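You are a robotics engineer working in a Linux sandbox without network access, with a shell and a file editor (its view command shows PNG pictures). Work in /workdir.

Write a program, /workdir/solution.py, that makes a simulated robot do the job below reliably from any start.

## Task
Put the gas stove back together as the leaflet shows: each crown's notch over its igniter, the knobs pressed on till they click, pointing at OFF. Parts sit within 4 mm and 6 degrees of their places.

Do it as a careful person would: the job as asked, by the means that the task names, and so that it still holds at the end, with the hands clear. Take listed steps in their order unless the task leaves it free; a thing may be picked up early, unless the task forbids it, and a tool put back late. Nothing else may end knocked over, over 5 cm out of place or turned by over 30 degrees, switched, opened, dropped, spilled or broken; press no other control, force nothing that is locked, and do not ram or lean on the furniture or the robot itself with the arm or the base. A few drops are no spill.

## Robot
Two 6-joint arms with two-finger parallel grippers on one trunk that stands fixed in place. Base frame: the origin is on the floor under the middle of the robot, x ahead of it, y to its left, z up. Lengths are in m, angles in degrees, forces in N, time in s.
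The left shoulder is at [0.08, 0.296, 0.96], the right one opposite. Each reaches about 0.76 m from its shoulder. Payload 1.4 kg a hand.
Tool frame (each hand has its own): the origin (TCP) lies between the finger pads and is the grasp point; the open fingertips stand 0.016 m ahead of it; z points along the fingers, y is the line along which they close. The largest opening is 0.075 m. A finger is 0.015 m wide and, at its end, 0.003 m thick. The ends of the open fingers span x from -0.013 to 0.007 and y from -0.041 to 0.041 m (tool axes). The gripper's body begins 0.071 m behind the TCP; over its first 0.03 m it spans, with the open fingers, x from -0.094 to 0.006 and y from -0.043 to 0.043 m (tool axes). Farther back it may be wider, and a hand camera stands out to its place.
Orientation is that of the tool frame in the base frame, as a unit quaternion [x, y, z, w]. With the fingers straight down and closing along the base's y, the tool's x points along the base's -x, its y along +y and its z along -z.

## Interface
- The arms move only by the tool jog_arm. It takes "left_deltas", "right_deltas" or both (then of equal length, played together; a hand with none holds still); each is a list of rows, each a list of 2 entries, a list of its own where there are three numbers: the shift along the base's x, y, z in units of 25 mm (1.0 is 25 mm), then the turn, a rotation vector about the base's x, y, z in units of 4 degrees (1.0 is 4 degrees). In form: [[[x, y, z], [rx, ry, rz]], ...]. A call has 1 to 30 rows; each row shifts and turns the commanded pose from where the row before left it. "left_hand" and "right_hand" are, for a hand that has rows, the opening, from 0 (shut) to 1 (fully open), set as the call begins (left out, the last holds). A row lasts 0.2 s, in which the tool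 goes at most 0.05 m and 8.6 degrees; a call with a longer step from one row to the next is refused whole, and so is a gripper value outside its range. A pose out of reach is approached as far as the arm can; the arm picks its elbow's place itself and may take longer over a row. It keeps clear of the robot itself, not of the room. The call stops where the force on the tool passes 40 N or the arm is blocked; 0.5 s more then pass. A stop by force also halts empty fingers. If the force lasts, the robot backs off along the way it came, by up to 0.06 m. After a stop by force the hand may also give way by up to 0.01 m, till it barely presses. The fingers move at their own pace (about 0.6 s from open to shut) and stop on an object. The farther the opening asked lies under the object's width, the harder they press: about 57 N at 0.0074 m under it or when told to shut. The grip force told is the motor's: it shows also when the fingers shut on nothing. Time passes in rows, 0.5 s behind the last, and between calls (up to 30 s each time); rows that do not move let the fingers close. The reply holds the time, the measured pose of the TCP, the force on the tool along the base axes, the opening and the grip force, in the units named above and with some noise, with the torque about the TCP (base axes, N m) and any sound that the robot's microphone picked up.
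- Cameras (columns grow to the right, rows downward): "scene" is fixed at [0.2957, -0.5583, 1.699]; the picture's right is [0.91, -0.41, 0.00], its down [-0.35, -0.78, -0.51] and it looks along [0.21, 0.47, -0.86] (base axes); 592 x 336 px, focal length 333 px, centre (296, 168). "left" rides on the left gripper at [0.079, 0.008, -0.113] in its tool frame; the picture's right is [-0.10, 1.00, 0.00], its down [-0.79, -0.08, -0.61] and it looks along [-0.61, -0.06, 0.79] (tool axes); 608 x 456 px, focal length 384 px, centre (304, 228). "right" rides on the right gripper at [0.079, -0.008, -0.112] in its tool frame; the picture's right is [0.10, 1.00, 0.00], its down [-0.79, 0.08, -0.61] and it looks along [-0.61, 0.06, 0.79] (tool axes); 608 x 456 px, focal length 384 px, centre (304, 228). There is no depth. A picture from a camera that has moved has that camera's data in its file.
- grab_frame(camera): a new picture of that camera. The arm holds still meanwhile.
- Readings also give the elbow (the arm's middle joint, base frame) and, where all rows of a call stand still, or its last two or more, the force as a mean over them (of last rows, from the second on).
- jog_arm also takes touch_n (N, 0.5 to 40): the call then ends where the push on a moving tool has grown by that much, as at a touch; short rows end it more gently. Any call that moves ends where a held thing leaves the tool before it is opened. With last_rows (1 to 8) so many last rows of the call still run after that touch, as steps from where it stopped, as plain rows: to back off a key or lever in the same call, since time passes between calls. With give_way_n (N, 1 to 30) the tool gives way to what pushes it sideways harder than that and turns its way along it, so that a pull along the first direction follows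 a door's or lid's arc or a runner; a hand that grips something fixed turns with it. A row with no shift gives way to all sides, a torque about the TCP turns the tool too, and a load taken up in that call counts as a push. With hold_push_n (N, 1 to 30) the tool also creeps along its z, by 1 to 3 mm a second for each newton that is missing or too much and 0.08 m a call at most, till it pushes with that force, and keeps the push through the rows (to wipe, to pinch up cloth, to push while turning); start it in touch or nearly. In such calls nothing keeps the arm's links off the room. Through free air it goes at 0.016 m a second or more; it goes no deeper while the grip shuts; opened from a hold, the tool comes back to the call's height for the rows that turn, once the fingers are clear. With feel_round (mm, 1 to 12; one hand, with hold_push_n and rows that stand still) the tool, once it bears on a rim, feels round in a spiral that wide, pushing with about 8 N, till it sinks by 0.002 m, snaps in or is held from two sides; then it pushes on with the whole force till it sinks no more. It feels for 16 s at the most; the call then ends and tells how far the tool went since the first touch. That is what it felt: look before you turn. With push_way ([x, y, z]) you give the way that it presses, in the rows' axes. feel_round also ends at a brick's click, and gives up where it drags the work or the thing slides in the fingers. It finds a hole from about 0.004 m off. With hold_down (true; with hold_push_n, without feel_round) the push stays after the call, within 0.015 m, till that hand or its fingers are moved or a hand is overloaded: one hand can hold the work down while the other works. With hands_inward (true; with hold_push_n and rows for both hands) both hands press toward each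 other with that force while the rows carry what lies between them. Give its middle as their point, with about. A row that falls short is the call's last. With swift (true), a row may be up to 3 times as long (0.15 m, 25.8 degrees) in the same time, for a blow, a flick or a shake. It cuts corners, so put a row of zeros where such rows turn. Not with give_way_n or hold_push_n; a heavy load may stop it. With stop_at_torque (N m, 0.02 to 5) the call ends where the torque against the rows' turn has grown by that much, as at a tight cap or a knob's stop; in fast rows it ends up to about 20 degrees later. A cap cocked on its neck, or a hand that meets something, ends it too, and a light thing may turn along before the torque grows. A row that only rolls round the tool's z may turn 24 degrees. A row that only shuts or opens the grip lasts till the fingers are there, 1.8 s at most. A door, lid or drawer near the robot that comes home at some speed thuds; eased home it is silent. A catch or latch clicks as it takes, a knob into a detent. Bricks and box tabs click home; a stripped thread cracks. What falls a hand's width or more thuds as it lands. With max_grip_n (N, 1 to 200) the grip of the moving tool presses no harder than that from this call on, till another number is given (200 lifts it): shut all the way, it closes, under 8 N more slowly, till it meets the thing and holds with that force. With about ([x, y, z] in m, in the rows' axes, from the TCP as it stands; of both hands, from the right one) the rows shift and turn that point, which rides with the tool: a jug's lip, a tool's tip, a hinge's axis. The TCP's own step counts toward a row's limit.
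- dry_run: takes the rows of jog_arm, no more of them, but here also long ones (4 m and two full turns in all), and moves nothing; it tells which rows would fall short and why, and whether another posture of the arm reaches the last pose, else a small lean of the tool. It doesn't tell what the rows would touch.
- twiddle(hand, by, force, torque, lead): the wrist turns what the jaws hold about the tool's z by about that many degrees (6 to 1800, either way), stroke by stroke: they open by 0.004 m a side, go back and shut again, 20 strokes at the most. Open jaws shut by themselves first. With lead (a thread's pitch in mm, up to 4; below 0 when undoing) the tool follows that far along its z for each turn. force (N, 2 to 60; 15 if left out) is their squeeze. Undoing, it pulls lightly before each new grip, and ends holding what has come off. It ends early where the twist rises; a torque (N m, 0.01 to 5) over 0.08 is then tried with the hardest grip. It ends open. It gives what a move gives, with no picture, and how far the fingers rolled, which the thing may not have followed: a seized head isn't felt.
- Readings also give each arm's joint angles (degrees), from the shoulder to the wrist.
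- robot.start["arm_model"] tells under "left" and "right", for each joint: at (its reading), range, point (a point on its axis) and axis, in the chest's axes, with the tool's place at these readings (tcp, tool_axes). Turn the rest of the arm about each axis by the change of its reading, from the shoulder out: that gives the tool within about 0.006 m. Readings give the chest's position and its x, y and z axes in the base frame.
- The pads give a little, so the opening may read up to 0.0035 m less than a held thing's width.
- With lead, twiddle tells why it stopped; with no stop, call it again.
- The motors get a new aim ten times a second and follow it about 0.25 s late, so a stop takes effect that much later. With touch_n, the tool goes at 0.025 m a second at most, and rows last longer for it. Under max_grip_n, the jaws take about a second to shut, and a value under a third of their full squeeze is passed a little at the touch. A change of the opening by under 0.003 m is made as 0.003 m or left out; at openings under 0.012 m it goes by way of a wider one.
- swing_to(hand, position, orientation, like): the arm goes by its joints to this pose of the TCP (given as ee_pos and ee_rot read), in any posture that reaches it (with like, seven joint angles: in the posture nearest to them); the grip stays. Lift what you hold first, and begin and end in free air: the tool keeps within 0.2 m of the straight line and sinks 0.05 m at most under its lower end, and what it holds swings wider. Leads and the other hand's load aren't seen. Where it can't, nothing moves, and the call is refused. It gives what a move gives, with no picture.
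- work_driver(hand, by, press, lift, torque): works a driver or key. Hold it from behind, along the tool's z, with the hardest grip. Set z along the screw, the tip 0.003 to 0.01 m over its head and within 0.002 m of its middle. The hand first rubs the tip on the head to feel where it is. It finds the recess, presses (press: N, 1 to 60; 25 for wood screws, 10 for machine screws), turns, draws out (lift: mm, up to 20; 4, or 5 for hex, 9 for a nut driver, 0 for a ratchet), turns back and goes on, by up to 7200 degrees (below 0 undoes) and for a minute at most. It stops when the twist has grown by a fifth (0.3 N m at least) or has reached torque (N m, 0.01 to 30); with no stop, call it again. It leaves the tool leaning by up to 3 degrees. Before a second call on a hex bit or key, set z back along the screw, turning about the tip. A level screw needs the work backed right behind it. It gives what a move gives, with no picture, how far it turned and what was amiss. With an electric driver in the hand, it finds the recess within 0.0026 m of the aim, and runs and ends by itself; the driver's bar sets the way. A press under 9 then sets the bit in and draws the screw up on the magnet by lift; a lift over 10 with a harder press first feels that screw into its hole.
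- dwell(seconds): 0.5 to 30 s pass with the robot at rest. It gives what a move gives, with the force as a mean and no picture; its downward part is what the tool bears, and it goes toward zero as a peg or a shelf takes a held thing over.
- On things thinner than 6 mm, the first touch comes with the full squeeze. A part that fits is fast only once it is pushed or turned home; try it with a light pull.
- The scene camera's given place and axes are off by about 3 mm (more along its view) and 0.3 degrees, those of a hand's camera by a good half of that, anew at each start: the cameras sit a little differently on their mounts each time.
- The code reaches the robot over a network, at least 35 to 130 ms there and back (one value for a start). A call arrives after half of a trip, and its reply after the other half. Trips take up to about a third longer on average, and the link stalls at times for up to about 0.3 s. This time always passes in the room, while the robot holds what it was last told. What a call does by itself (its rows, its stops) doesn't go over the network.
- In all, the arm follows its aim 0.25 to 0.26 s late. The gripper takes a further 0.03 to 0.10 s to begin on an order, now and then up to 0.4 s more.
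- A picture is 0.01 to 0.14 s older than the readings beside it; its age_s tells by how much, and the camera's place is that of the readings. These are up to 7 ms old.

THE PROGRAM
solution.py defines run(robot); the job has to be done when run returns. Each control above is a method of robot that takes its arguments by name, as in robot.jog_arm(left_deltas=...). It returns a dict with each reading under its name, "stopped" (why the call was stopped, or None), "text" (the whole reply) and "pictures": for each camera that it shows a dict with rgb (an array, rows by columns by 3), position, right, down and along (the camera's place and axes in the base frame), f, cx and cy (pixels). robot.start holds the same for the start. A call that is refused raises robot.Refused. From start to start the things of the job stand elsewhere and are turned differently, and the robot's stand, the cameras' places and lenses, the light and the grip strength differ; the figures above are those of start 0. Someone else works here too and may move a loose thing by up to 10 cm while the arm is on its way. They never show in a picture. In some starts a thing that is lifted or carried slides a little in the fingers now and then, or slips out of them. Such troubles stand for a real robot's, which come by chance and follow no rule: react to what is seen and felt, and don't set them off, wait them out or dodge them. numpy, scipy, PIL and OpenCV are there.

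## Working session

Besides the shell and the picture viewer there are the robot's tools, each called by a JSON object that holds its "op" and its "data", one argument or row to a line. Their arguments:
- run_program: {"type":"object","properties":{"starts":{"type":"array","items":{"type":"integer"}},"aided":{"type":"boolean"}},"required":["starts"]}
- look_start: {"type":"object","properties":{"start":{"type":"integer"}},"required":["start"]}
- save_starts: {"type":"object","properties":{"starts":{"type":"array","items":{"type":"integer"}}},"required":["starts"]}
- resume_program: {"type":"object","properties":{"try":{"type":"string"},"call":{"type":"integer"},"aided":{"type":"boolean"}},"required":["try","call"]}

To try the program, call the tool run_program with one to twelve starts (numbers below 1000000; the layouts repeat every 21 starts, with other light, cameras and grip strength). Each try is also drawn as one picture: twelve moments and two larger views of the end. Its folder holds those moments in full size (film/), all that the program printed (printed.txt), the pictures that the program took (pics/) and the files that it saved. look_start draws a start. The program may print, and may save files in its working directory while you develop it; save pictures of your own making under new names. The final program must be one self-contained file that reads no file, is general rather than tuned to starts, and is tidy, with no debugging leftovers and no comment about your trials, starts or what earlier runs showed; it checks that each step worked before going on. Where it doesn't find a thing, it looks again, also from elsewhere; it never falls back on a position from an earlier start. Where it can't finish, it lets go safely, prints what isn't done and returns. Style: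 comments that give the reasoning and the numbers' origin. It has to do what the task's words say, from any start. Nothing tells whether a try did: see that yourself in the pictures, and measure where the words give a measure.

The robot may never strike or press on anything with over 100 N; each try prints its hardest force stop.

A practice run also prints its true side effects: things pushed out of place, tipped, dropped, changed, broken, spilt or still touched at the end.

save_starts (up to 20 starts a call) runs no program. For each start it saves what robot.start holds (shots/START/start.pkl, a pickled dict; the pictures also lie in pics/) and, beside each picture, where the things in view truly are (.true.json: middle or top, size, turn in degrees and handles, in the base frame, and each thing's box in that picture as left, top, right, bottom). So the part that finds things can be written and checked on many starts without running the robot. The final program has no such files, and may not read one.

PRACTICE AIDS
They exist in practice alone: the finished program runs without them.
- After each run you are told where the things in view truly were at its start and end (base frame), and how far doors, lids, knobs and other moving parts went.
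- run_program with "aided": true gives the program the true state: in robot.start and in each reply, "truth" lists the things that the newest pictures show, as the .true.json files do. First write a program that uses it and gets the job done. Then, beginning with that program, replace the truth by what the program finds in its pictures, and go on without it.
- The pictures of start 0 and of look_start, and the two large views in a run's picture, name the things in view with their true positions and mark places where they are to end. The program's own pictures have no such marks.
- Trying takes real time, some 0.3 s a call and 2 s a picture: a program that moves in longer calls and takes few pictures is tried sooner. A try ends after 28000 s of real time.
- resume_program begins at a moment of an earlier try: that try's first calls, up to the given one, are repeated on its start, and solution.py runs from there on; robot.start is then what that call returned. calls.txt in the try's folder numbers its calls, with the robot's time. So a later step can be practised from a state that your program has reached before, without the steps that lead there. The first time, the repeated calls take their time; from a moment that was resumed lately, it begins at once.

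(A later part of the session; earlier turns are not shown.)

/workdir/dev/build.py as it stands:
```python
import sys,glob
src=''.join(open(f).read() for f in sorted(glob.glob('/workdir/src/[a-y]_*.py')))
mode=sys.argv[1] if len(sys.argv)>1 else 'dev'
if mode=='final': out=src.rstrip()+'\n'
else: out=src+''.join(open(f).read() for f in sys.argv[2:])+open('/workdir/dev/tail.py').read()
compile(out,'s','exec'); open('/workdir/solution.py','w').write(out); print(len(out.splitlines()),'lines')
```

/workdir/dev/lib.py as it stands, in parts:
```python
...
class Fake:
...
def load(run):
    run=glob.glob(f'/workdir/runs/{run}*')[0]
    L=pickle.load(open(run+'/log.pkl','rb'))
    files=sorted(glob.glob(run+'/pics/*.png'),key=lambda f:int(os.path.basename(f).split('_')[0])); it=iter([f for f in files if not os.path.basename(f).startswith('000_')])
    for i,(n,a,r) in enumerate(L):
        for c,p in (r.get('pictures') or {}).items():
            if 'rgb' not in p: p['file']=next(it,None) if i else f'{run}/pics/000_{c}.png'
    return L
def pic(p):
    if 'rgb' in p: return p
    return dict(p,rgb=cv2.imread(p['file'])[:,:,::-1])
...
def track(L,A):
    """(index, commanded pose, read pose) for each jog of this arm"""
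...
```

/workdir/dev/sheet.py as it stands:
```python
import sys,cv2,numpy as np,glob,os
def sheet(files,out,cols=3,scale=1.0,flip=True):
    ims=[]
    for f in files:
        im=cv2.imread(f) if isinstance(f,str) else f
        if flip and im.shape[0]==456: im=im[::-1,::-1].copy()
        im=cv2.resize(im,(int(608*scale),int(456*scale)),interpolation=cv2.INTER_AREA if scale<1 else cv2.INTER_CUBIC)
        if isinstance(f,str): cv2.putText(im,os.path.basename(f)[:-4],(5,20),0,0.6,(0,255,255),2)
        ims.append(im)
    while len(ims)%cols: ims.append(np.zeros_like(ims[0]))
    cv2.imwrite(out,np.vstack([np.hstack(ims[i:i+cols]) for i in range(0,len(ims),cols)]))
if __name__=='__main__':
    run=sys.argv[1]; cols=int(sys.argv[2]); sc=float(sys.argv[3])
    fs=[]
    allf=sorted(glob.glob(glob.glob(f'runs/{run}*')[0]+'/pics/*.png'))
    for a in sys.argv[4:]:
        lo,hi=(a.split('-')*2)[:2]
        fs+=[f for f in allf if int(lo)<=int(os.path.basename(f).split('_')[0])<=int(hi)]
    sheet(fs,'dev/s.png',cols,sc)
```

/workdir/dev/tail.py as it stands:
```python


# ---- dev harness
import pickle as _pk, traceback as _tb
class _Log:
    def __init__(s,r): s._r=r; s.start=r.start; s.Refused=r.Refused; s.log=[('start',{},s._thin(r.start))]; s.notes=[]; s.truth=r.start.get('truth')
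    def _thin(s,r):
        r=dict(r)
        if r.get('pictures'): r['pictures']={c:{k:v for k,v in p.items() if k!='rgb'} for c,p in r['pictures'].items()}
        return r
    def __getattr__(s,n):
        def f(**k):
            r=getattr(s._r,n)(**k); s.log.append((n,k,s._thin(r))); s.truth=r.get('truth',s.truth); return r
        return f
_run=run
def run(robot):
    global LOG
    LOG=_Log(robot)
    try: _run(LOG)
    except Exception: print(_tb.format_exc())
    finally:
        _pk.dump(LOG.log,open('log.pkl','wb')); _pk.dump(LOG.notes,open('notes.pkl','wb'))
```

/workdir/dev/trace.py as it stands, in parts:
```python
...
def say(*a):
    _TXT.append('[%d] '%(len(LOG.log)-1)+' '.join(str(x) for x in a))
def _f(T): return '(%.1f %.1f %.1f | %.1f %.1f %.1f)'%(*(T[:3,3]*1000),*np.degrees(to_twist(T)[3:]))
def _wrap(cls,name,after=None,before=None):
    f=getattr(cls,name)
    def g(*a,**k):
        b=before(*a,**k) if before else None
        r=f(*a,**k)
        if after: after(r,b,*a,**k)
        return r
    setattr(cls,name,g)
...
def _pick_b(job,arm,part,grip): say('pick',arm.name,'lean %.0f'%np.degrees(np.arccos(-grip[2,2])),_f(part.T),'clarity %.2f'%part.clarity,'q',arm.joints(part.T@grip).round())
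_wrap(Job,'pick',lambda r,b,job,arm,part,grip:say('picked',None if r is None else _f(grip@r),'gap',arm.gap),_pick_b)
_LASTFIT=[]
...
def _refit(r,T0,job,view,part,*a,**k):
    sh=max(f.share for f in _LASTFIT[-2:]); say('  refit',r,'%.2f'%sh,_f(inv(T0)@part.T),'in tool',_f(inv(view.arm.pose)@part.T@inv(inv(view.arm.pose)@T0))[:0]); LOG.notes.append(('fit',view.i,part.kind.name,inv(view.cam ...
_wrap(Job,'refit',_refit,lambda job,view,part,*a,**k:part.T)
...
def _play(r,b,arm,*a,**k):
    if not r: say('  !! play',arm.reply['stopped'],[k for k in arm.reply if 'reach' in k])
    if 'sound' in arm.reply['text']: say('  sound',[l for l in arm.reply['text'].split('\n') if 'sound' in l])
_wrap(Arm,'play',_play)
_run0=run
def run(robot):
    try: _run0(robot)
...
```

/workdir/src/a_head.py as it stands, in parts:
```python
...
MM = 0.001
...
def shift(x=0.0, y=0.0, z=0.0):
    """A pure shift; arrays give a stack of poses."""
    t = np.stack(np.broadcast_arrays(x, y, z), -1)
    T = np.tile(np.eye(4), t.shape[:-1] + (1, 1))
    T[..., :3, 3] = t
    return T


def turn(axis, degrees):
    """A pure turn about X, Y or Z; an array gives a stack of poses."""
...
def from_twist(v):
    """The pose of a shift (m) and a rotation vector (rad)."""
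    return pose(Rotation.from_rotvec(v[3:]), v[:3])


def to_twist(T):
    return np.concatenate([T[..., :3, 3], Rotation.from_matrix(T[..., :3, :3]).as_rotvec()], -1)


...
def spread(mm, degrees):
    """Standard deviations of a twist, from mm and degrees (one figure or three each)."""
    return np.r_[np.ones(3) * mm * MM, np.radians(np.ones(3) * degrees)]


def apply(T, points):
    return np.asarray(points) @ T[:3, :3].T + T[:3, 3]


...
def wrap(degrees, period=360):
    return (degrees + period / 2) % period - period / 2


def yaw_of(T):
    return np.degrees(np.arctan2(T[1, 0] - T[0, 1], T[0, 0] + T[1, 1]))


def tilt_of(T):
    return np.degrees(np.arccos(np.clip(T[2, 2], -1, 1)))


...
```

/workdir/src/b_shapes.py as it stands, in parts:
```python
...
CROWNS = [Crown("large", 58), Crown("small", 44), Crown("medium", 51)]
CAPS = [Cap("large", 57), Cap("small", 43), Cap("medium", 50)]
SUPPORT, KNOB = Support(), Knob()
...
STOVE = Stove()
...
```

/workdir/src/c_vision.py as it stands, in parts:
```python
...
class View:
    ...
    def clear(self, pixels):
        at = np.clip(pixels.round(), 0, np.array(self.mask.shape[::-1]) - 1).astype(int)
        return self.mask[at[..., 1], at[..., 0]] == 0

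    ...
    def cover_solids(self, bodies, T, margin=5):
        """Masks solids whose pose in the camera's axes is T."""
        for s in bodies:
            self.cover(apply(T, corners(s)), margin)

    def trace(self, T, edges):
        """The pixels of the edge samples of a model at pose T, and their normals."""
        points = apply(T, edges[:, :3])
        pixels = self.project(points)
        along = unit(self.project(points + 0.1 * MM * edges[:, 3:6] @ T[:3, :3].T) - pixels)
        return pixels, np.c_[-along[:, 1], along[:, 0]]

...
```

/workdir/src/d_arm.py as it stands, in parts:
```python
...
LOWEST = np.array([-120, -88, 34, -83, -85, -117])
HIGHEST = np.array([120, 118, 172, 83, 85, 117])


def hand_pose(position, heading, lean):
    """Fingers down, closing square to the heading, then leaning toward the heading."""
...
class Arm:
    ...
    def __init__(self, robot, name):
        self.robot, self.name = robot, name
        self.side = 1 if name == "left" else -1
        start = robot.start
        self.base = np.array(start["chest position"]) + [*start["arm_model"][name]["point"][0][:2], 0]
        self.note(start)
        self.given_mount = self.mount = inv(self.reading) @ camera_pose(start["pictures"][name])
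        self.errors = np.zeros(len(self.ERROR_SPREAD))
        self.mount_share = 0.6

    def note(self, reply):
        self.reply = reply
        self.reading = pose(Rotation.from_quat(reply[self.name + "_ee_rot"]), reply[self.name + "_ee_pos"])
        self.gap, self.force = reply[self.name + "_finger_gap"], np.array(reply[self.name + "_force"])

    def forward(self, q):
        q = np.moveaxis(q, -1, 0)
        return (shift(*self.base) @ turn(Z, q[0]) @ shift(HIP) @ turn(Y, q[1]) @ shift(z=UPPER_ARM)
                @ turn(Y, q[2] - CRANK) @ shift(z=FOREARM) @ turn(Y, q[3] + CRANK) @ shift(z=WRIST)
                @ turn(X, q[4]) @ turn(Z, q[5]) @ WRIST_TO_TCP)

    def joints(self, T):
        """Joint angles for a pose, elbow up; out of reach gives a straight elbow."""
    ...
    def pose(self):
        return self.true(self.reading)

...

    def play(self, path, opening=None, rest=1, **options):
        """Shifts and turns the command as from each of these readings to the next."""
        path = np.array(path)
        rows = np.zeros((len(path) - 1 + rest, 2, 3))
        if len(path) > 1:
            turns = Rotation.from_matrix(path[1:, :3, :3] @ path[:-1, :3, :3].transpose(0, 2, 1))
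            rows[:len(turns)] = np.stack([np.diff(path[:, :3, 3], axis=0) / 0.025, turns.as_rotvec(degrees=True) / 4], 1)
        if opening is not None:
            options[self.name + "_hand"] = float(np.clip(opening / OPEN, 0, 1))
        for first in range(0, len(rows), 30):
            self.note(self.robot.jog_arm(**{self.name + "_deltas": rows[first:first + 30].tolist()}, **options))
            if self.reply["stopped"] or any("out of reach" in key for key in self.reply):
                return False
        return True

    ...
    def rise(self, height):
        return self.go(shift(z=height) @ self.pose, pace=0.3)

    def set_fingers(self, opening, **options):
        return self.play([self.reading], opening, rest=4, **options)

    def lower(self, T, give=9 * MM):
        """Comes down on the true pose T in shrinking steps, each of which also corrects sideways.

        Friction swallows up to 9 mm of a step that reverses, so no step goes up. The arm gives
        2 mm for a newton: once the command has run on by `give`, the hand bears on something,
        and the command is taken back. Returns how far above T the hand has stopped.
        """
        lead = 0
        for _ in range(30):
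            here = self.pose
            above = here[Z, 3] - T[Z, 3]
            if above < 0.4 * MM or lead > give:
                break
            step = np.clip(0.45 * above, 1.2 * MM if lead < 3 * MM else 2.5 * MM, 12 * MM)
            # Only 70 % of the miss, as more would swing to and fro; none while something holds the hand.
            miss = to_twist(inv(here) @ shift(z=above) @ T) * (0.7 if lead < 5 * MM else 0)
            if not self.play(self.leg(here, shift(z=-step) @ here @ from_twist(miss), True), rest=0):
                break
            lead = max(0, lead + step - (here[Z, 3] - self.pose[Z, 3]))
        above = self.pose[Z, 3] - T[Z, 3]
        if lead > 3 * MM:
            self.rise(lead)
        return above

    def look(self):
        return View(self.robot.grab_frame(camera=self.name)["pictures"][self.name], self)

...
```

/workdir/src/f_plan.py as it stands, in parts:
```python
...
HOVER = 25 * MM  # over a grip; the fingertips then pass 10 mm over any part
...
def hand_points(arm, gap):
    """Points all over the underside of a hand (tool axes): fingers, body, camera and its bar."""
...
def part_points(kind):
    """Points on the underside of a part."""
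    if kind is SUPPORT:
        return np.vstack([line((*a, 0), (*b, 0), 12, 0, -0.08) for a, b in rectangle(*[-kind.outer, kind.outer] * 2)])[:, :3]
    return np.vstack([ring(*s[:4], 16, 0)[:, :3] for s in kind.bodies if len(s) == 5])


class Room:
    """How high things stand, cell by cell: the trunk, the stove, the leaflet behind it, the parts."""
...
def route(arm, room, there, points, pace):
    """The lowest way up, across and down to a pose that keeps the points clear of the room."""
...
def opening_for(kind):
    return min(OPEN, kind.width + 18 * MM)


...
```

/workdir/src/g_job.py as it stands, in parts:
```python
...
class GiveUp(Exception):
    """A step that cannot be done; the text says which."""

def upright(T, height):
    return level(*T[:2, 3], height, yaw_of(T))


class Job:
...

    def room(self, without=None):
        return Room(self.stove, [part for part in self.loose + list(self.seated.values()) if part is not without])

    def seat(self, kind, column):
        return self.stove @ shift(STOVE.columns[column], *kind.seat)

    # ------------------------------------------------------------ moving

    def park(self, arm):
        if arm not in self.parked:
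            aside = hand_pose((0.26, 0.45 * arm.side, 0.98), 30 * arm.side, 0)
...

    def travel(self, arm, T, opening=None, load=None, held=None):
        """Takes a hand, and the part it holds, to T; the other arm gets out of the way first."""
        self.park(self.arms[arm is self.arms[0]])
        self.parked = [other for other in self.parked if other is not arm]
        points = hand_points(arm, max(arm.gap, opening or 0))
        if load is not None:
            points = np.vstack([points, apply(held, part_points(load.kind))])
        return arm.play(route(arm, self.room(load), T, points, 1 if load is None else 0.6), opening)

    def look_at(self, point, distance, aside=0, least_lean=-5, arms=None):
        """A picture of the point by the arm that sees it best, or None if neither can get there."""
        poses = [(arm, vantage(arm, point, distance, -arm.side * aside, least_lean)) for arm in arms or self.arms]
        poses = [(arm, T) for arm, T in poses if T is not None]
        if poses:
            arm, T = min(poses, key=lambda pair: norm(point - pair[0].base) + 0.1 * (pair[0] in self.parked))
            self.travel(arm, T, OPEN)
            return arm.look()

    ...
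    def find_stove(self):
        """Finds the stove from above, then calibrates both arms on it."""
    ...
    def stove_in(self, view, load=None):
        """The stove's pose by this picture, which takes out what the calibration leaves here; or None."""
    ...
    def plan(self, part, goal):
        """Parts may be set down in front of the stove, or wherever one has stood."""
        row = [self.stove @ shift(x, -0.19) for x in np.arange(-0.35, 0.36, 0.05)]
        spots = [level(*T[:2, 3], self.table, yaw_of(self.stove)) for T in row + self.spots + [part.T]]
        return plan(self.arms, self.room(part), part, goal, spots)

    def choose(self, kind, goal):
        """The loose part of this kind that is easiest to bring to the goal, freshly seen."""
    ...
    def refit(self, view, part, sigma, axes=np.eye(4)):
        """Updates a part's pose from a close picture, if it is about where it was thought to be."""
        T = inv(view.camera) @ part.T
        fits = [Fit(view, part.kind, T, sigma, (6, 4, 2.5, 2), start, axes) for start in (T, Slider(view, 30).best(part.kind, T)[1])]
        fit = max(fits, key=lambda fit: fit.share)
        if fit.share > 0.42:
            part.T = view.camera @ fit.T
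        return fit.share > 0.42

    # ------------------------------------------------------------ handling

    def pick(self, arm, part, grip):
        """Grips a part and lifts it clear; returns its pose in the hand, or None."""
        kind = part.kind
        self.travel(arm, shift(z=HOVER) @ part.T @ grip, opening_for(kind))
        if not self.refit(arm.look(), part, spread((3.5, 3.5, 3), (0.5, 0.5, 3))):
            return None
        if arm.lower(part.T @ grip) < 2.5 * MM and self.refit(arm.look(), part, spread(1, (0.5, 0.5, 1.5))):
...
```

```bash
cd /workdir; cat > dev/u17.py <<'E'
exec(open('/workdir/dev/lib.py').read())
run=sys.argv[1]; h=sys.argv[2]; lo,hi=map(int,sys.argv[3].split('-'))
L=load(run); st=dict(L[0][2]); st['pictures']={c:pic(p) for c,p in st['pictures'].items()}
A=Arm(Fake(st),h); prev=None
for i,C,R in track(L,A):
    q=A.joints(R); c=A.joints(C)
    if lo<=i<=hi and prev is not None:
        print(i,'dcmd',(c-prev[1]).round(2),'dq',(q-prev[0]).round(2),'lag',(c-q).round(2))
    prev=q,c
E
python3 dev/u17.py 012 left 63-78; python3 dev/u17.py 012 right 118-134;  python3 dev/u17.py 012 left 161-173
```

```text
63 dcmd [ 19.65  -8.44   6.66  -3.94 -15.01 -50.81] dq [ 19.51  -8.31   6.16  -3.68 -15.   -50.49] lag [ 0.14 -0.14 -0.54  0.35 -0.2  -0.21]
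64 dcmd [ 16.42  -6.26   9.24  -7.63 -12.24 -42.26] dq [ 16.33  -6.1    8.71  -7.14 -12.45 -42.26] lag [ 0.23 -0.3  -0.01 -0.14  0.01 -0.22]
66 dcmd [ 0.59 -0.74  2.8  -2.67  1.06 -0.22] dq [ 0.71 -0.85  2.53 -2.54  0.93 -0.4 ] lag [ 0.11 -0.19  0.26 -0.27  0.14 -0.03]
67 dcmd [ 0.1  -0.06  1.13 -1.07  0.41  0.07] dq [-0.04  0.04  1.24 -1.14 -0.06  0.07] lag [ 0.25 -0.29  0.15 -0.2   0.61 -0.04]
68 dcmd [ 0.13 -0.01  0.45 -0.55  0.45  0.02] dq [ 0.24 -0.3   0.99 -0.89  0.81 -0.09] lag [ 0.15  0.   -0.39  0.14  0.25  0.06]
69 dcmd [-0.04  0.24 -0.15 -0.06 -0.11  0.08] dq [ 0.01  0.    0.22 -0.32 -0.04  0.02] lag [ 0.1   0.24 -0.76  0.4   0.18  0.12]
70 dcmd [-0.05  0.28 -0.22  0.05 -0.09  0.07] dq [-0.12  0.18 -0.67  0.6   0.03 -0.01] lag [ 0.17  0.34 -0.31 -0.16  0.07  0.2 ]
71 dcmd [ 0.04  0.17  0.28 -0.42 -0.11  0.07] dq [ 0.14  0.2  -0.16 -0.15 -0.02  0.03] lag [ 0.06  0.31  0.13 -0.43 -0.02  0.23]
72 dcmd [ 0.    0.15  0.32 -0.47  0.    0.  ] dq [ 0.03  0.02  0.49 -0.66  0.07  0.03] lag [ 0.03  0.44 -0.04 -0.24 -0.09  0.21]
73 dcmd [-0.   -0.34 -0.75  1.1  -0.   -0.  ] dq [-0.05  0.04 -0.49  0.91  0.06  0.05] lag [ 0.07  0.05 -0.31 -0.05 -0.15  0.16]
75 dcmd [-0.09  0.74  0.45 -0.94 -0.07 -0.1 ] dq [-0.23  0.39  0.24 -0.77 -0.6  -0.15] lag [ 0.21  0.4  -0.09 -0.22  0.38  0.21]
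76 dcmd [ 0.07  0.54  0.37 -0.57  0.35  0.  ] dq [ 0.1  -0.08  0.19 -0.21  0.24  0.08] lag [ 0.18  1.02  0.08 -0.58  0.5   0.13]
77 dcmd [ 0.    0.39  0.67 -1.07  0.    0.  ] dq [ 0.02  0.02 -0.01 -0.01  0.    0.02] lag [ 0.16  1.39  0.76 -1.63  0.49  0.11]
78 dcmd [-0.   -0.98 -1.82  2.82 -0.   -0.  ] dq [-0.01 -0.05 -0.53  1.04  0.06 -0.03] lag [ 0.17  0.46 -0.54  0.14  0.43  0.15]
118 dcmd [-35.6  -14.4   14.59   0.     6.52  41.84] dq [-35.57 -14.7   14.27   0.23   6.46  41.58] lag [-0.17 -0.24  0.    0.09 -0.06  0.15]
119 dcmd [-5.01 -1.84  2.57 -0.68  0.91  5.9 ] dq [-5.02 -1.66  2.34 -0.38  0.67  5.63] lag [-0.16 -0.42  0.24 -0.22  0.18  0.42]
121 dcmd [-0.19  0.69  0.29 -0.58  0.4   0.12] dq [-0.28  0.14  0.83 -0.73  0.41  0.26] lag [-0.06  0.13 -0.3  -0.07  0.17  0.28]
122 dcmd [ 0.01  0.67 -0.15 -0.28  0.11 -0.06] dq [-0.04  0.2   0.   -0.79  0.05  0.07] lag [-0.01  0.6  -0.46  0.44  0.23  0.16]
123 dcmd [ 0.04  0.56 -0.11  0.2   0.08 -0.1 ] dq [ 0.2   0.76 -0.17  0.31  0.23 -0.15] lag [-0.17  0.39 -0.4   0.33  0.08  0.21]
124 dcmd [-0.1   0.16  0.3  -0.45 -0.08  0.  ] dq [-0.14  0.07  0.42 -0.49 -0.01 -0.03] lag [-0.13  0.49 -0.52  0.37  0.01  0.23]
125 dcmd [-0.    0.22  0.21 -0.41 -0.07  0.02] dq [ 0.05  0.02  0.19 -0.32  0.04  0.05] lag [-0.19  0.68 -0.5   0.28 -0.1   0.2 ]
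126 dcmd [ 0.   -0.3  -0.62  0.93  0.    0.  ] dq [-0.15  0.13 -0.51  0.85 -0.01  0.2 ] lag [-0.04  0.25 -0.61  0.35 -0.09  0.  ]
128 dcmd [ 0.03  1.53 -0.83  0.13 -0.12 -0.18] dq [ 0.01  1.1  -0.97  0.39 -0.28 -0.2 ] lag [-0.01  0.68 -0.47  0.09  0.06  0.02]
129 dcmd [ 0.03  0.84 -0.06 -0.31  0.07 -0.04] dq [ 0.02  0.55 -0.87  0.77 -0.13 -0.08] lag [-0.01  0.97  0.34 -0.99  0.26  0.07]
130 dcmd [-0.    0.4   0.66 -1.06 -0.   -0.  ] dq [-0.03  0.32  0.88 -1.12 -0.14 -0.02] lag [ 0.02  1.05  0.12 -0.93  0.4   0.09]
131 dcmd [ 0.    0.22  0.33 -0.55  0.    0.  ] dq [ 0.02  0.26  0.09 -0.24 -0.03  0.02] lag [ 0.01  1.01  0.36 -1.25  0.43  0.07]
132 dcmd [ 0.    0.18  0.26 -0.45  0.    0.  ] dq [ 0.    0.01  0.02 -0.04  0.    0.  ] lag [ 0.01  1.18  0.6  -1.66  0.43  0.07]
133 dcmd [ 0.    0.19  0.26 -0.45  0.    0.  ] dq [ 0.    0.01  0.01 -0.02  0.    0.  ] lag [ 0.01  1.36  0.85 -2.09  0.43  0.07]
134 dcmd [-0.   -1.04 -1.59  2.65 -0.   -0.  ] dq [ 0.04  0.05 -0.44  0.53  0.08  0.04] lag [-0.03  0.27 -0.31  0.03  0.35  0.03]
161 dcmd [-13.86  19.09 -48.49  14.85 -21.11 -76.45] dq [-13.71  18.97 -48.89  15.61 -21.06 -76.16] lag [ 0.02  0.24 -0.32 -0.07 -0.07  0.12]
162 dcmd [-12.14  23.35 -37.65   1.49 -18.56 -67.01] dq [-12.13  23.76 -38.84   2.49 -18.51 -66.88] lag [ 0.01 -0.17  0.87 -1.08 -0.11 -0.01]
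164 dcmd [ 0.01 -2.03  5.4  -4.4   0.76 -0.45] dq [-0.04 -1.86  6.21 -5.1   0.46 -0.6 ] lag [ 0.06 -0.35  0.06 -0.37  0.19  0.13]
165 dcmd [ 0.04 -0.71  1.71 -1.51  0.44 -0.03] dq [ 0.04 -0.97  2.15 -1.74  0.39 -0.31] lag [ 0.05 -0.09 -0.38 -0.15  0.25  0.41]
166 dcmd [ 0.01 -0.02  0.32 -0.42  0.17  0.18] dq [-0.12  0.06 -0.03 -0.09  0.29  0.31] lag [ 0.18 -0.16 -0.03 -0.48  0.13  0.28]
167 dcmd [ 0.09 -0.05  0.4  -0.43 -0.03 -0.03] dq [ 0.19  0.1  -0.17  0.05  0.02 -0.05] lag [ 0.09 -0.32  0.54 -0.96  0.08  0.3 ]
168 dcmd [-0.04 -0.12  0.52 -0.48 -0.04  0.  ] dq [-0.04 -0.17  0.56 -0.55  0.02 -0.03] lag [ 0.09 -0.28  0.5  -0.89  0.02  0.32]
170 dcmd [ 0.11  0.44  0.64 -0.8   0.13  0.02] dq [-0.02 -0.18  0.85 -1.01  0.06  0.13] lag [ 0.22  0.34  0.29 -0.68  0.09  0.21]
171 dcmd [ 0.12  0.6   0.1  -0.17  0.08 -0.07] dq [ 0.21 -0.2   0.47 -0.44  0.04 -0.13] lag [ 0.14  1.13 -0.08 -0.41  0.14  0.27]
172 dcmd [ 0.    0.16  1.02 -1.19  0.    0.  ] dq [-0.04 -0.16  0.29 -0.23 -0.06  0.1 ] lag [ 0.18  1.45  0.65 -1.36  0.19  0.18]
173 dcmd [-0.   -0.34 -3.12  3.48 -0.   -0.  ] dq [-0.01  0.92 -2.28  2.42 -0.09  0.  ] lag [ 0.19  0.19 -0.19 -0.31  0.28  0.18]
```

```bash
cd /workdir; cp -r src /tmp/src_old; python3 - <<'E'
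s=open('src/d_arm.py').read()
s=s.replace('''HIGHEST = np.array([120, 118, 172, 83, 85, 117])
''','''HIGHEST = np.array([120, 118, 172, 83, 85, 117])
STIFFNESS = np.array([70, 70, 70, 8.7, 8.7, 8.7])  # N m per radian, from force against command
PLAY = 7 * MM  # how far friction alone lets a command run ahead of the hand
''')
s=s.replace('''        self.note(start)
        self.given_mount''','''        self.clicks, self.load, self.held = 0, None, None  # held: the load's pose in the hand
        self.note(start)
        self.given_mount''')
s=s.replace('''np.array(reply[self.name + "_force"])
''','''np.array(reply[self.name + "_force"])
        self.clicks += any(word in str(reply.get("heard")) for word in ("snap", "click"))
''')
a=s.index('    def lower('); b=s.index('    def look(')
s=s[:a]+'''    def lower(self, T, force=1.0, till_click=False):
        """Comes down on the true pose T, or on what is in the way; returns how far above T it ends.

        The steps shrink, as friction would swallow one that goes back up, and each corrects
        sideways. Where the hand stays behind, the joints are wound up in the proportion that
        pushes straight down, up to that force, and then eased again.
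        """
        aim = command = self.reading
        lead, polishes, clicks = 0, 0, self.clicks
        for _ in range(60):
            here, q = self.pose, self.joints(self.reading)
            lever = (self.forward(q + np.degrees(1e-4) * np.eye(6)) - self.forward(q))[:, Z, 3] / 1e-4
            push = max(0, lead - PLAY) / (lever ** 2 / STIFFNESS).sum()
            aim = shift(z=self.reading[Z, 3] - aim[Z, 3]) @ aim
            above = here[Z, 3] - T[Z, 3]
            miss = to_twist(inv(here) @ shift(z=above) @ T)
            if push > force or till_click and self.clicks > clicks:
                break
            if above > 0.4 * MM:
                step = np.clip(max(0.45 * above, 0.3 * lead), 1.2 * MM, 12 * MM)
            elif norm(miss[:3]) > 0.6 * MM and polishes < 5 and not push:
                step, polishes = 0, polishes + 1
            else:
                break
            if not push:
                aim = aim @ from_twist(0.7 * miss)  # the whole miss would swing to and fro
            wound = self.forward(q - np.degrees(lever / STIFFNESS) * push) @ inv(self.forward(q))
            previous, command = command, wound @ shift(z=-min(lead, PLAY) - step) @ aim
            if not self.play(self.glide(previous, command), rest=2):
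                return self.pose[Z, 3] - T[Z, 3]
            lead = max(0, lead + step - (here[Z, 3] - self.pose[Z, 3]))
        if push:
            self.play(self.glide(command, aim), rest=2)
        return self.pose[Z, 3] - T[Z, 3]

'''+s[b:]
s=s.replace('''    def play(self, path''','''    def glide(self, here, there):
        """Readings from one to another close by, at 60 mm a second or less."""
        step = to_twist(inv(here) @ there)
        return [here @ from_twist(share * step) for share in np.linspace(0, 1, 3 + int(norm(step[:3]) / (12 * MM)))]

    def play(self, path''')
open('src/d_arm.py','w').write(s)

s=open('src/g_job.py').read()
s=s.replace('''def upright(T''','''class Upset(Exception):
    """A move that went otherwise than planned, after which the step is begun anew."""


def upright(T''')
s=s.replace('''    def room(self, without=None):
        return Room(self.stove, [part for part in self.loose + list(self.seated.values()) if part is not without])

    def seat(self, kind, column):
        return self.stove @ shift(STOVE.columns[column], *kind.seat)
''','''    def room(self, without=None):
        return Room(self.stove, [part for part in self.loose + list(self.seated.values()) if part is not without])

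    def seat(self, kind, column):
        """Where a part belongs; a cap follows its crown, which has some play in the burner."""
        seat = self.stove @ shift(STOVE.columns[column], *kind.seat)
        if kind in CAPS:
            seat[:2, 3] = self.seated[CROWNS[column], column].T[:2, 3]
        return seat
''')
a=s.index('    def travel('); b=s.index('    def look_at(')
s=s[:a]+'''    def travel(self, arm, T, opening=None):
        """Takes a hand, and the part it holds, to T; the other arm gets out of the way first."""
        self.park(self.arms[arm is self.arms[0]])
        self.parked = [other for other in self.parked if other is not arm]
        points = hand_points(arm, max(arm.gap, opening or 0))
        if arm.load:
            points = np.vstack([points, apply(arm.held, part_points(arm.load.kind))])
        return arm.play(route(arm, self.room(arm.load), T, points, 0.6 if arm.load else 1), opening)

'''+s[b:]
a=s.index('    # ------------------------------------------------------------ handling'); 
s=s[:a]+'''    def check(self, part, seat):
        """Looks at a part that was let go on the stove; returns whether it sits as it should."""
        kind, on_stove = part.kind, inv(self.stove) @ seat
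        for aside in (0, 35, -35):
            view = self.look_at(seat[:3, 3], 0.13 + 1.5 * kind.radius, aside)
            stove = self.stove_in(view, part) if view else None
            if stove is None:
                continue
            if kind is SUPPORT:
                for other in self.seated.values():
                    view.cover_solids(other.kind.bodies, inv(view.camera) @ other.T, 3)
            part.T = stove @ inv(self.stove) @ part.T
            found = self.refit(view, part, spread(2, (2, 2, 4)))
            part.T = self.stove @ inv(stove) @ part.T
            if found:
                off = inv(seat) @ part.T
                turned = 0 if kind in CAPS else wrap(yaw_of(off), kind.period)
                # The task allows 4 mm and 6 degrees; the rest is kept for the error of this measure.
                return norm(off[:3, 3]) < 3 * MM and tilt_of(off) < (1.8 if kind is SUPPORT else 3.5) and abs(turned) < 4
        return False

    # ------------------------------------------------------------ handling

    def pick(self, arm, part, grip):
        """Grips a part and lifts it clear."""
        kind = part.kind
        self.travel(arm, shift(z=HOVER) @ part.T @ grip, opening_for(kind))
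        if not self.refit(arm.look(), part, spread((3.5, 3.5, 3), (0.5, 0.5, 3))):
            raise Upset("is not where it was")
        if arm.lower(part.T @ grip) > 2.5 * MM or not self.refit(arm.look(), part, spread(1, (0.5, 0.5, 1.5))):
            raise Upset("could not be reached")
        held = inv(arm.pose) @ part.T
        held[Y, 3] = 0
        arm.set_fingers(0)
        # The pads give by up to 3.5 mm.
        if not -5 * MM < arm.gap - kind.width < 2.5 * MM:
            raise Upset("was not gripped")
        arm.load, arm.held = part, held
        arm.rise(HOVER + 10 * MM)
        self.spots.append(part.T)
        self.sight_load(arm)

    def let_go(self, arm, kind):
        arm.load = None
        arm.set_fingers(opening_for(kind))
        arm.rise(HOVER + 12 * MM)

    def sight_load(self, arm):
        """Takes a picture and finds the part in the hand, where it may have slid."""
        part, view = arm.load, arm.look()
        part.T = arm.pose @ arm.held
        if arm.gap < part.kind.width - 5 * MM:
            arm.load = None
            raise Upset("slipped out")
        if not self.refit(view, part, spread((1.5, 0.7, 1.5), (1.5, 3, 1.5)), arm.held):
            raise Upset("does not show in the hand")
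        arm.held = inv(arm.pose) @ part.T
        return view

    def set_down(self, arm, spot):
        """Sets the load on the table, to be taken anew."""
        part = arm.load
        self.travel(arm, shift(z=HOVER) @ spot @ inv(arm.held))
        self.sight_load(arm)
        # The table's height is known to a few millimetres, so go on till it bears the part.
        arm.lower(shift(z=-10 * MM) @ spot @ inv(arm.held))
        part.T = upright(arm.pose @ arm.held, self.table)
        self.let_go(arm, part.kind)

    def aim(self, arm, seat):
        """The seat's pose by a new picture of the load and the stove."""
        stove = self.stove_in(self.sight_load(arm), arm.load)
        return seat if stove is None else stove @ inv(self.stove) @ seat

    def insert(self, arm, seat):
        """Brings the load over its seat, aims by the picture and lowers it in."""
        part, kind = arm.load, arm.load.kind
        # One camera tells distance worst, so a miss is most likely along its line of sight.
        for ahead, aside in ((0, 0), (-2, 0), (2, 0), (0, 2), (0, -2), (-4, 0), (4, 0)):
            self.travel(arm, shift(z=kind.entry + 18 * MM) @ seat @ inv(arm.held))
            heading = turn(Z, yaw_of(arm.pose @ turn(Y, 180)))
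            nudge = shift(*apply(heading, (ahead * MM, aside * MM, 0)))
            for height in (8 * MM, 3.5 * MM):
                goal = self.aim(arm, seat)
                arm.lower(shift(z=kind.entry + height) @ nudge @ goal @ inv(arm.held))
            arm.lower(shift(z=-5 * MM) @ nudge @ goal @ inv(arm.held), force=6 if kind is KNOB else 2)
            goal = self.aim(arm, seat)
            if part.T[Z, 3] - goal[Z, 3] < 0.65 * kind.entry:
                break
        else:
            raise Upset("does not go in")
        clicks = arm.clicks
        if kind is KNOB:
            # A push fit takes 25 N at the most.
            arm.lower(shift(z=-15 * MM) @ arm.pose, force=32, till_click=True)
        part.T = seat @ inv(goal) @ arm.pose @ arm.held
        self.let_go(arm, kind)
        return kind is not KNOB or arm.clicks > clicks

    def mount(self, kind, column):
        seat, part = self.seat(kind, column), None
        for _ in range(6):
            part = part or self.choose(kind, seat)
            cost, arm, grip, target, final = self.plan(part, seat)
            if not np.isfinite(cost):
                raise GiveUp(f"the {kind.name} is out of reach")
            try:
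                self.pick(arm, part, grip)
                if not final:
                    self.set_down(arm, target)
                    part = None
                    continue
                home = self.insert(arm, target)
                if self.check(part, seat) and home:
                    self.loose.remove(part)
                    self.seated[kind, column] = part
                    return
            except Upset as reason:
                print(f"The {kind.name} {reason}.")
                if arm.load:
                    raise GiveUp("held")
                self.let_go(arm, kind)
                part = None
        raise GiveUp(f"the {kind.name} could not be put in place")


def run(robot):
    job = Job(robot)
    try:
        job.find_stove()
        # The leaflet's order. The middle comes last, as either arm can serve it.
        for kinds in (CROWNS, CAPS, [SUPPORT] * 3, [KNOB] * 3):
            for column in (0, 2, 1):
                job.mount(kinds[column], column)
    except GiveUp as reason:
        print("Not done:", reason)
    for arm in job.arms:
        job.park(arm)
'''
open('src/g_job.py','w').write(s)

s=open('dev/trace.py').read()
s=s.replace("say('picked',None if r is None else _f(grip@r),'gap',arm.gap)","say('picked',_f(grip@arm.held),'gap',arm.gap)")
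s=s.replace(",'in tool',_f(inv(view.arm.pose)@part.T@inv(inv(view.arm.pose)@T0))[:0])",")")
s=s.replace("""    if 'sound' in arm.reply['text']: say('  sound',[l for l in arm.reply['text'].split('\\n') if 'sound' in l])
""","""    if 'heard' in arm.reply: say('  heard',arm.reply['heard'],'F',arm.force)
""")
s=s.replace("_run0=run\n","""_wrap(Job,'check',lambda r,b,job,part,seat:say('check',part.kind.name,r,_f(inv(seat)@part.T),'aimed',_f(inv(seat)@b)),lambda job,part,seat:part.T)
def _aim(r,b,job,arm,seat):
    H=turn(Z,yaw_of(arm.pose@turn(Y,180))); P=shift(*r[:3,3])@H; say('  aim: part off',_f(inv(P)@arm.load.T@inv(r)@P))
_wrap(Job,'aim',_aim)
_wrap(Job,'insert',None,lambda job,arm,seat:say('insert q',arm.joints(seat@inv(arm.held)).round()))
_wrap(Job,'set_down',None,lambda job,arm,spot:say('set down',_f(spot)))
_run0=run
""")
open('dev/trace.py','w').write(s)
E
python3 dev/build.py dev dev/trace.py
```

```text
1407 lines
```

{"op": "run_program", "data": {
  "starts": [4,17,6,9]
}}

```text
start 4: the program ran to its end; ended at 972 s after 584 calls; force stops 0; side effects: ring support0 is still touched; picture: runs/013_start4/film.png
truly, at the start (base frame, m): gas stove middle [0.594, -0.049, 0.776], turned -91.0 degrees; large burner crown middle [0.402, 0.119, 0.751], turned -134.0 degrees; large burner cap middle [0.376, -0.017, 0.746], turned 147.0 degrees; square pan support middle [0.663, 0.315, 0.762], turned 141.0 degrees; small burner crown middle [0.471, -0.407, 0.751], turned -84.0 degrees; small burner cap middle [0.454, -0.504, 0.746], turned 176.0 degrees; square pan support middle [0.458, 0.249, 0.762], turned 165.0 degrees; medium burner crown middle [0.482, -0.316, 0.751], turned -5.0 degrees; medium burner cap middle [0.381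, -0.334, 0.746], turned 105.0 degrees; square pan support middle [0.646, -0.386, 0.762], turned 162.0 degrees; control knob middle [0.353, 0.233, 0.751], turned -172.0 degrees; control knob middle [0.365, -0.174, 0.751], turned -113.0 degrees; control knob middle [0.454, 0.368, 0.751], turned 97.0 degrees
truly, at the end (base frame, m): gas stove middle [0.594, -0.049, 0.776], turned -91.0 degrees; large burner crown middle [0.617, 0.085, 0.805], turned -91.0 degrees; large burner cap middle [0.617, 0.085, 0.816], turned 170.0 degrees; square pan support middle [0.29, 0.453, 0.943], turned -150.0 degrees; small burner crown middle [0.617, -0.049, 0.805], turned -90.0 degrees; small burner cap middle [0.617, -0.05, 0.816], turned -124.0 degrees; square pan support middle [0.521, 0.3, 0.762], turned -79.0 degrees; medium burner crown middle [0.615, -0.184, 0.805], turned -90.0 degrees; medium burner cap middle [0.616, -0.184, 0.816], turned 139.0 degrees; square pan support middle [0.615, -0.185, 0.814], turned 179.0 degrees; control knob middle [0.353, 0.233, 0.751], turned -172.0 degrees; control knob middle [0.365, -0.174, 0.751], turned -113.0 degrees; control knob middle [0.454, 0.368, 0.751], turned 97.0 degrees
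The medium cap is not where it was.
The pan support does not go in.
Not done: held

start 17: the program ran to its end; ended at 994 s after 611 calls; force stops 0; side effects: ring support2 is still touched; picture: runs/013_start17/film.png
truly, at the start (base frame, m): gas stove middle [0.575, -0.066, 0.776], turned -92.0 degrees; large burner crown middle [0.303, 0.056, 0.751], turned 96.0 degrees; large burner cap middle [0.343, -0.1, 0.746], turned -176.0 degrees; square pan support middle [0.572, 0.295, 0.762], turned -87.0 degrees; small burner crown middle [0.425, -0.452, 0.751], turned -141.0 degrees; small burner cap middle [0.352, -0.329, 0.746], turned 98.0 degrees; square pan support middle [0.42, 0.239, 0.762], turned -82.0 degrees; medium burner crown middle [0.547, -0.336, 0.751], turned 15.0 degrees; medium burner cap middle [0.386, -0.191, 0.746], turned -26.0 degrees; square pan support middle [0.661, -0.372, 0.762], turned -105.0 degrees; control knob middle [0.31, 0.204, 0.751], turned 60.0 degrees; control knob middle [0.345, -0.4, 0.751], turned -167.0 degrees; control knob middle [0.494, 0.4, 0.751], turned 19.0 degrees
truly, at the end (base frame, m): gas stove middle [0.575, -0.066, 0.776], turned -92.0 degrees; large burner crown middle [0.603, 0.068, 0.805], turned -92.0 degrees; large burner cap middle [0.602, 0.068, 0.816], turned -139.0 degrees; square pan support middle [0.601, 0.069, 0.814], turned -92.0 degrees; small burner crown middle [0.598, -0.065, 0.805], turned -93.0 degrees; small burner cap middle [0.599, -0.065, 0.816], turned 143.0 degrees; square pan support middle [0.42, 0.239, 0.762], turned -82.0 degrees; medium burner crown middle [0.593, -0.201, 0.805], turned -92.0 degrees; medium burner cap middle [0.595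, -0.201, 0.816], turned -40.0 degrees; square pan support middle [0.293, -0.461, 0.954], turned -121.0 degrees; control knob middle [0.31, 0.204, 0.751], turned 60.0 degrees; control knob middle [0.345, -0.4, 0.751], turned -167.0 degrees; control knob middle [0.494, 0.4, 0.751], turned 19.0 degrees
The pan support does not go in.
Not done: held

start 6: the program ran to its end; ended at 887 s after 520 calls; force stops 0; side effects: ring support2 is still touched; picture: runs/013_start6/film.png
truly, at the start (base frame, m): gas stove middle [0.598, -0.004, 0.776], turned -92.0 degrees; large burner crown middle [0.406, 0.076, 0.751], turned -40.0 degrees; large burner cap middle [0.389, -0.059, 0.746], turned -21.0 degrees; square pan support middle [0.656, 0.357, 0.762], turned 91.0 degrees; small burner crown middle [0.391, -0.423, 0.751], turned 68.0 degrees; small burner cap middle [0.565, -0.311, 0.746], turned 177.0 degrees; square pan support middle [0.396, 0.373, 0.762], turned -4.0 degrees; medium burner crown middle [0.428, -0.308, 0.751], turned 6.0 degrees; medium burner cap middle [0.41, -0.167, 0.746], turned 147.0 degrees; square pan support middle [0.661, -0.422, 0.762], turned 7.0 degrees; control knob middle [0.515, 0.255, 0.751], turned 164.0 degrees; control knob middle [0.36, -0.238, 0.751], turned 100.0 degrees; control knob middle [0.507, 0.481, 0.751], turned -98.0 degrees
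truly, at the end (base frame, m): gas stove middle [0.598, -0.004, 0.776], turned -92.0 degrees; large burner crown middle [0.627, 0.13, 0.805], turned -93.0 degrees; large burner cap middle [0.626, 0.132, 0.816], turned 17.0 degrees; square pan support middle [0.627, 0.13, 0.814], turned 88.0 degrees; small burner crown middle [0.62, -0.005, 0.805], turned -92.0 degrees; small burner cap middle [0.619, -0.006, 0.816], turned -159.0 degrees; square pan support middle [0.396, 0.373, 0.762], turned -4.0 degrees; medium burner crown middle [0.616, -0.139, 0.805], turned -93.0 degrees; medium burner cap middle [0.617, -0.139, 0.816], turned 139.0 degrees; square pan support middle [0.288, -0.46, 0.953], turned -31.0 degrees; control knob middle [0.36, -0.238, 0.751], turned 100.0 degrees
The large crown slipped out.
The pan support does not go in.
Not done: held

start 9: the program ran to its end; ended at 1193 s after 683 calls; force stops 0; side effects: none; picture: runs/013_start9/film.png
truly, at the start (base frame, m): gas stove middle [0.612, -0.006, 0.776], turned -96.0 degrees; large burner crown middle [0.393, -0.012, 0.751], turned 124.0 degrees; large burner cap middle [0.393, -0.117, 0.746], turned 86.0 degrees; square pan support middle [0.697, 0.309, 0.762], turned 13.0 degrees; small burner crown middle [0.505, -0.374, 0.751], turned -141.0 degrees; small burner cap middle [0.411, -0.387, 0.746], turned -100.0 degrees; square pan support middle [0.469, 0.29, 0.762], turned -90.0 degrees; medium burner crown middle [0.478, -0.268, 0.751], turned 1.0 degrees; medium burner cap middle [0.399, -0.272, 0.746], turned 6.0 degrees; square pan support middle [0.633, -0.39, 0.762], turned 135.0 degrees; control knob middle [0.392, 0.106, 0.751], turned 132.0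 degrees; control knob middle [0.383, -0.201, 0.751], turned -130.0 degrees; control knob middle [0.501, 0.427, 0.751], turned -52.0 degrees
truly, at the end (base frame, m): gas stove middle [0.612, -0.006, 0.776], turned -96.0 degrees; large burner cap middle [0.649, 0.125, 0.816], turned 117.0 degrees; square pan support middle [0.634, -0.009, 0.814], turned -6.0 degrees; small burner crown middle [0.634, -0.007, 0.805], turned -96.0 degrees; small burner cap middle [0.633, -0.008, 0.816], turned -86.0 degrees; square pan support middle [0.648, 0.125, 0.814], turned -97.0 degrees; medium burner crown middle [0.62, -0.142, 0.805], turned -96.0 degrees; medium burner cap middle [0.621, -0.142, 0.816], turned 27.0 degrees; square pan support middle [0.62, -0.141, 0.814], turned 174.0 degrees; control knob middle [0.524, 0.004, 0.812], turned -97.0 degrees; control knob middle [0.509, -0.13, 0.812], turned -96.0 degrees; control knob middle [0.539, 0.138, 0.812], turned -96.0 degrees
The large cap could not be reached.
The large cap is not where it was.
The medium cap is not where it was.
```

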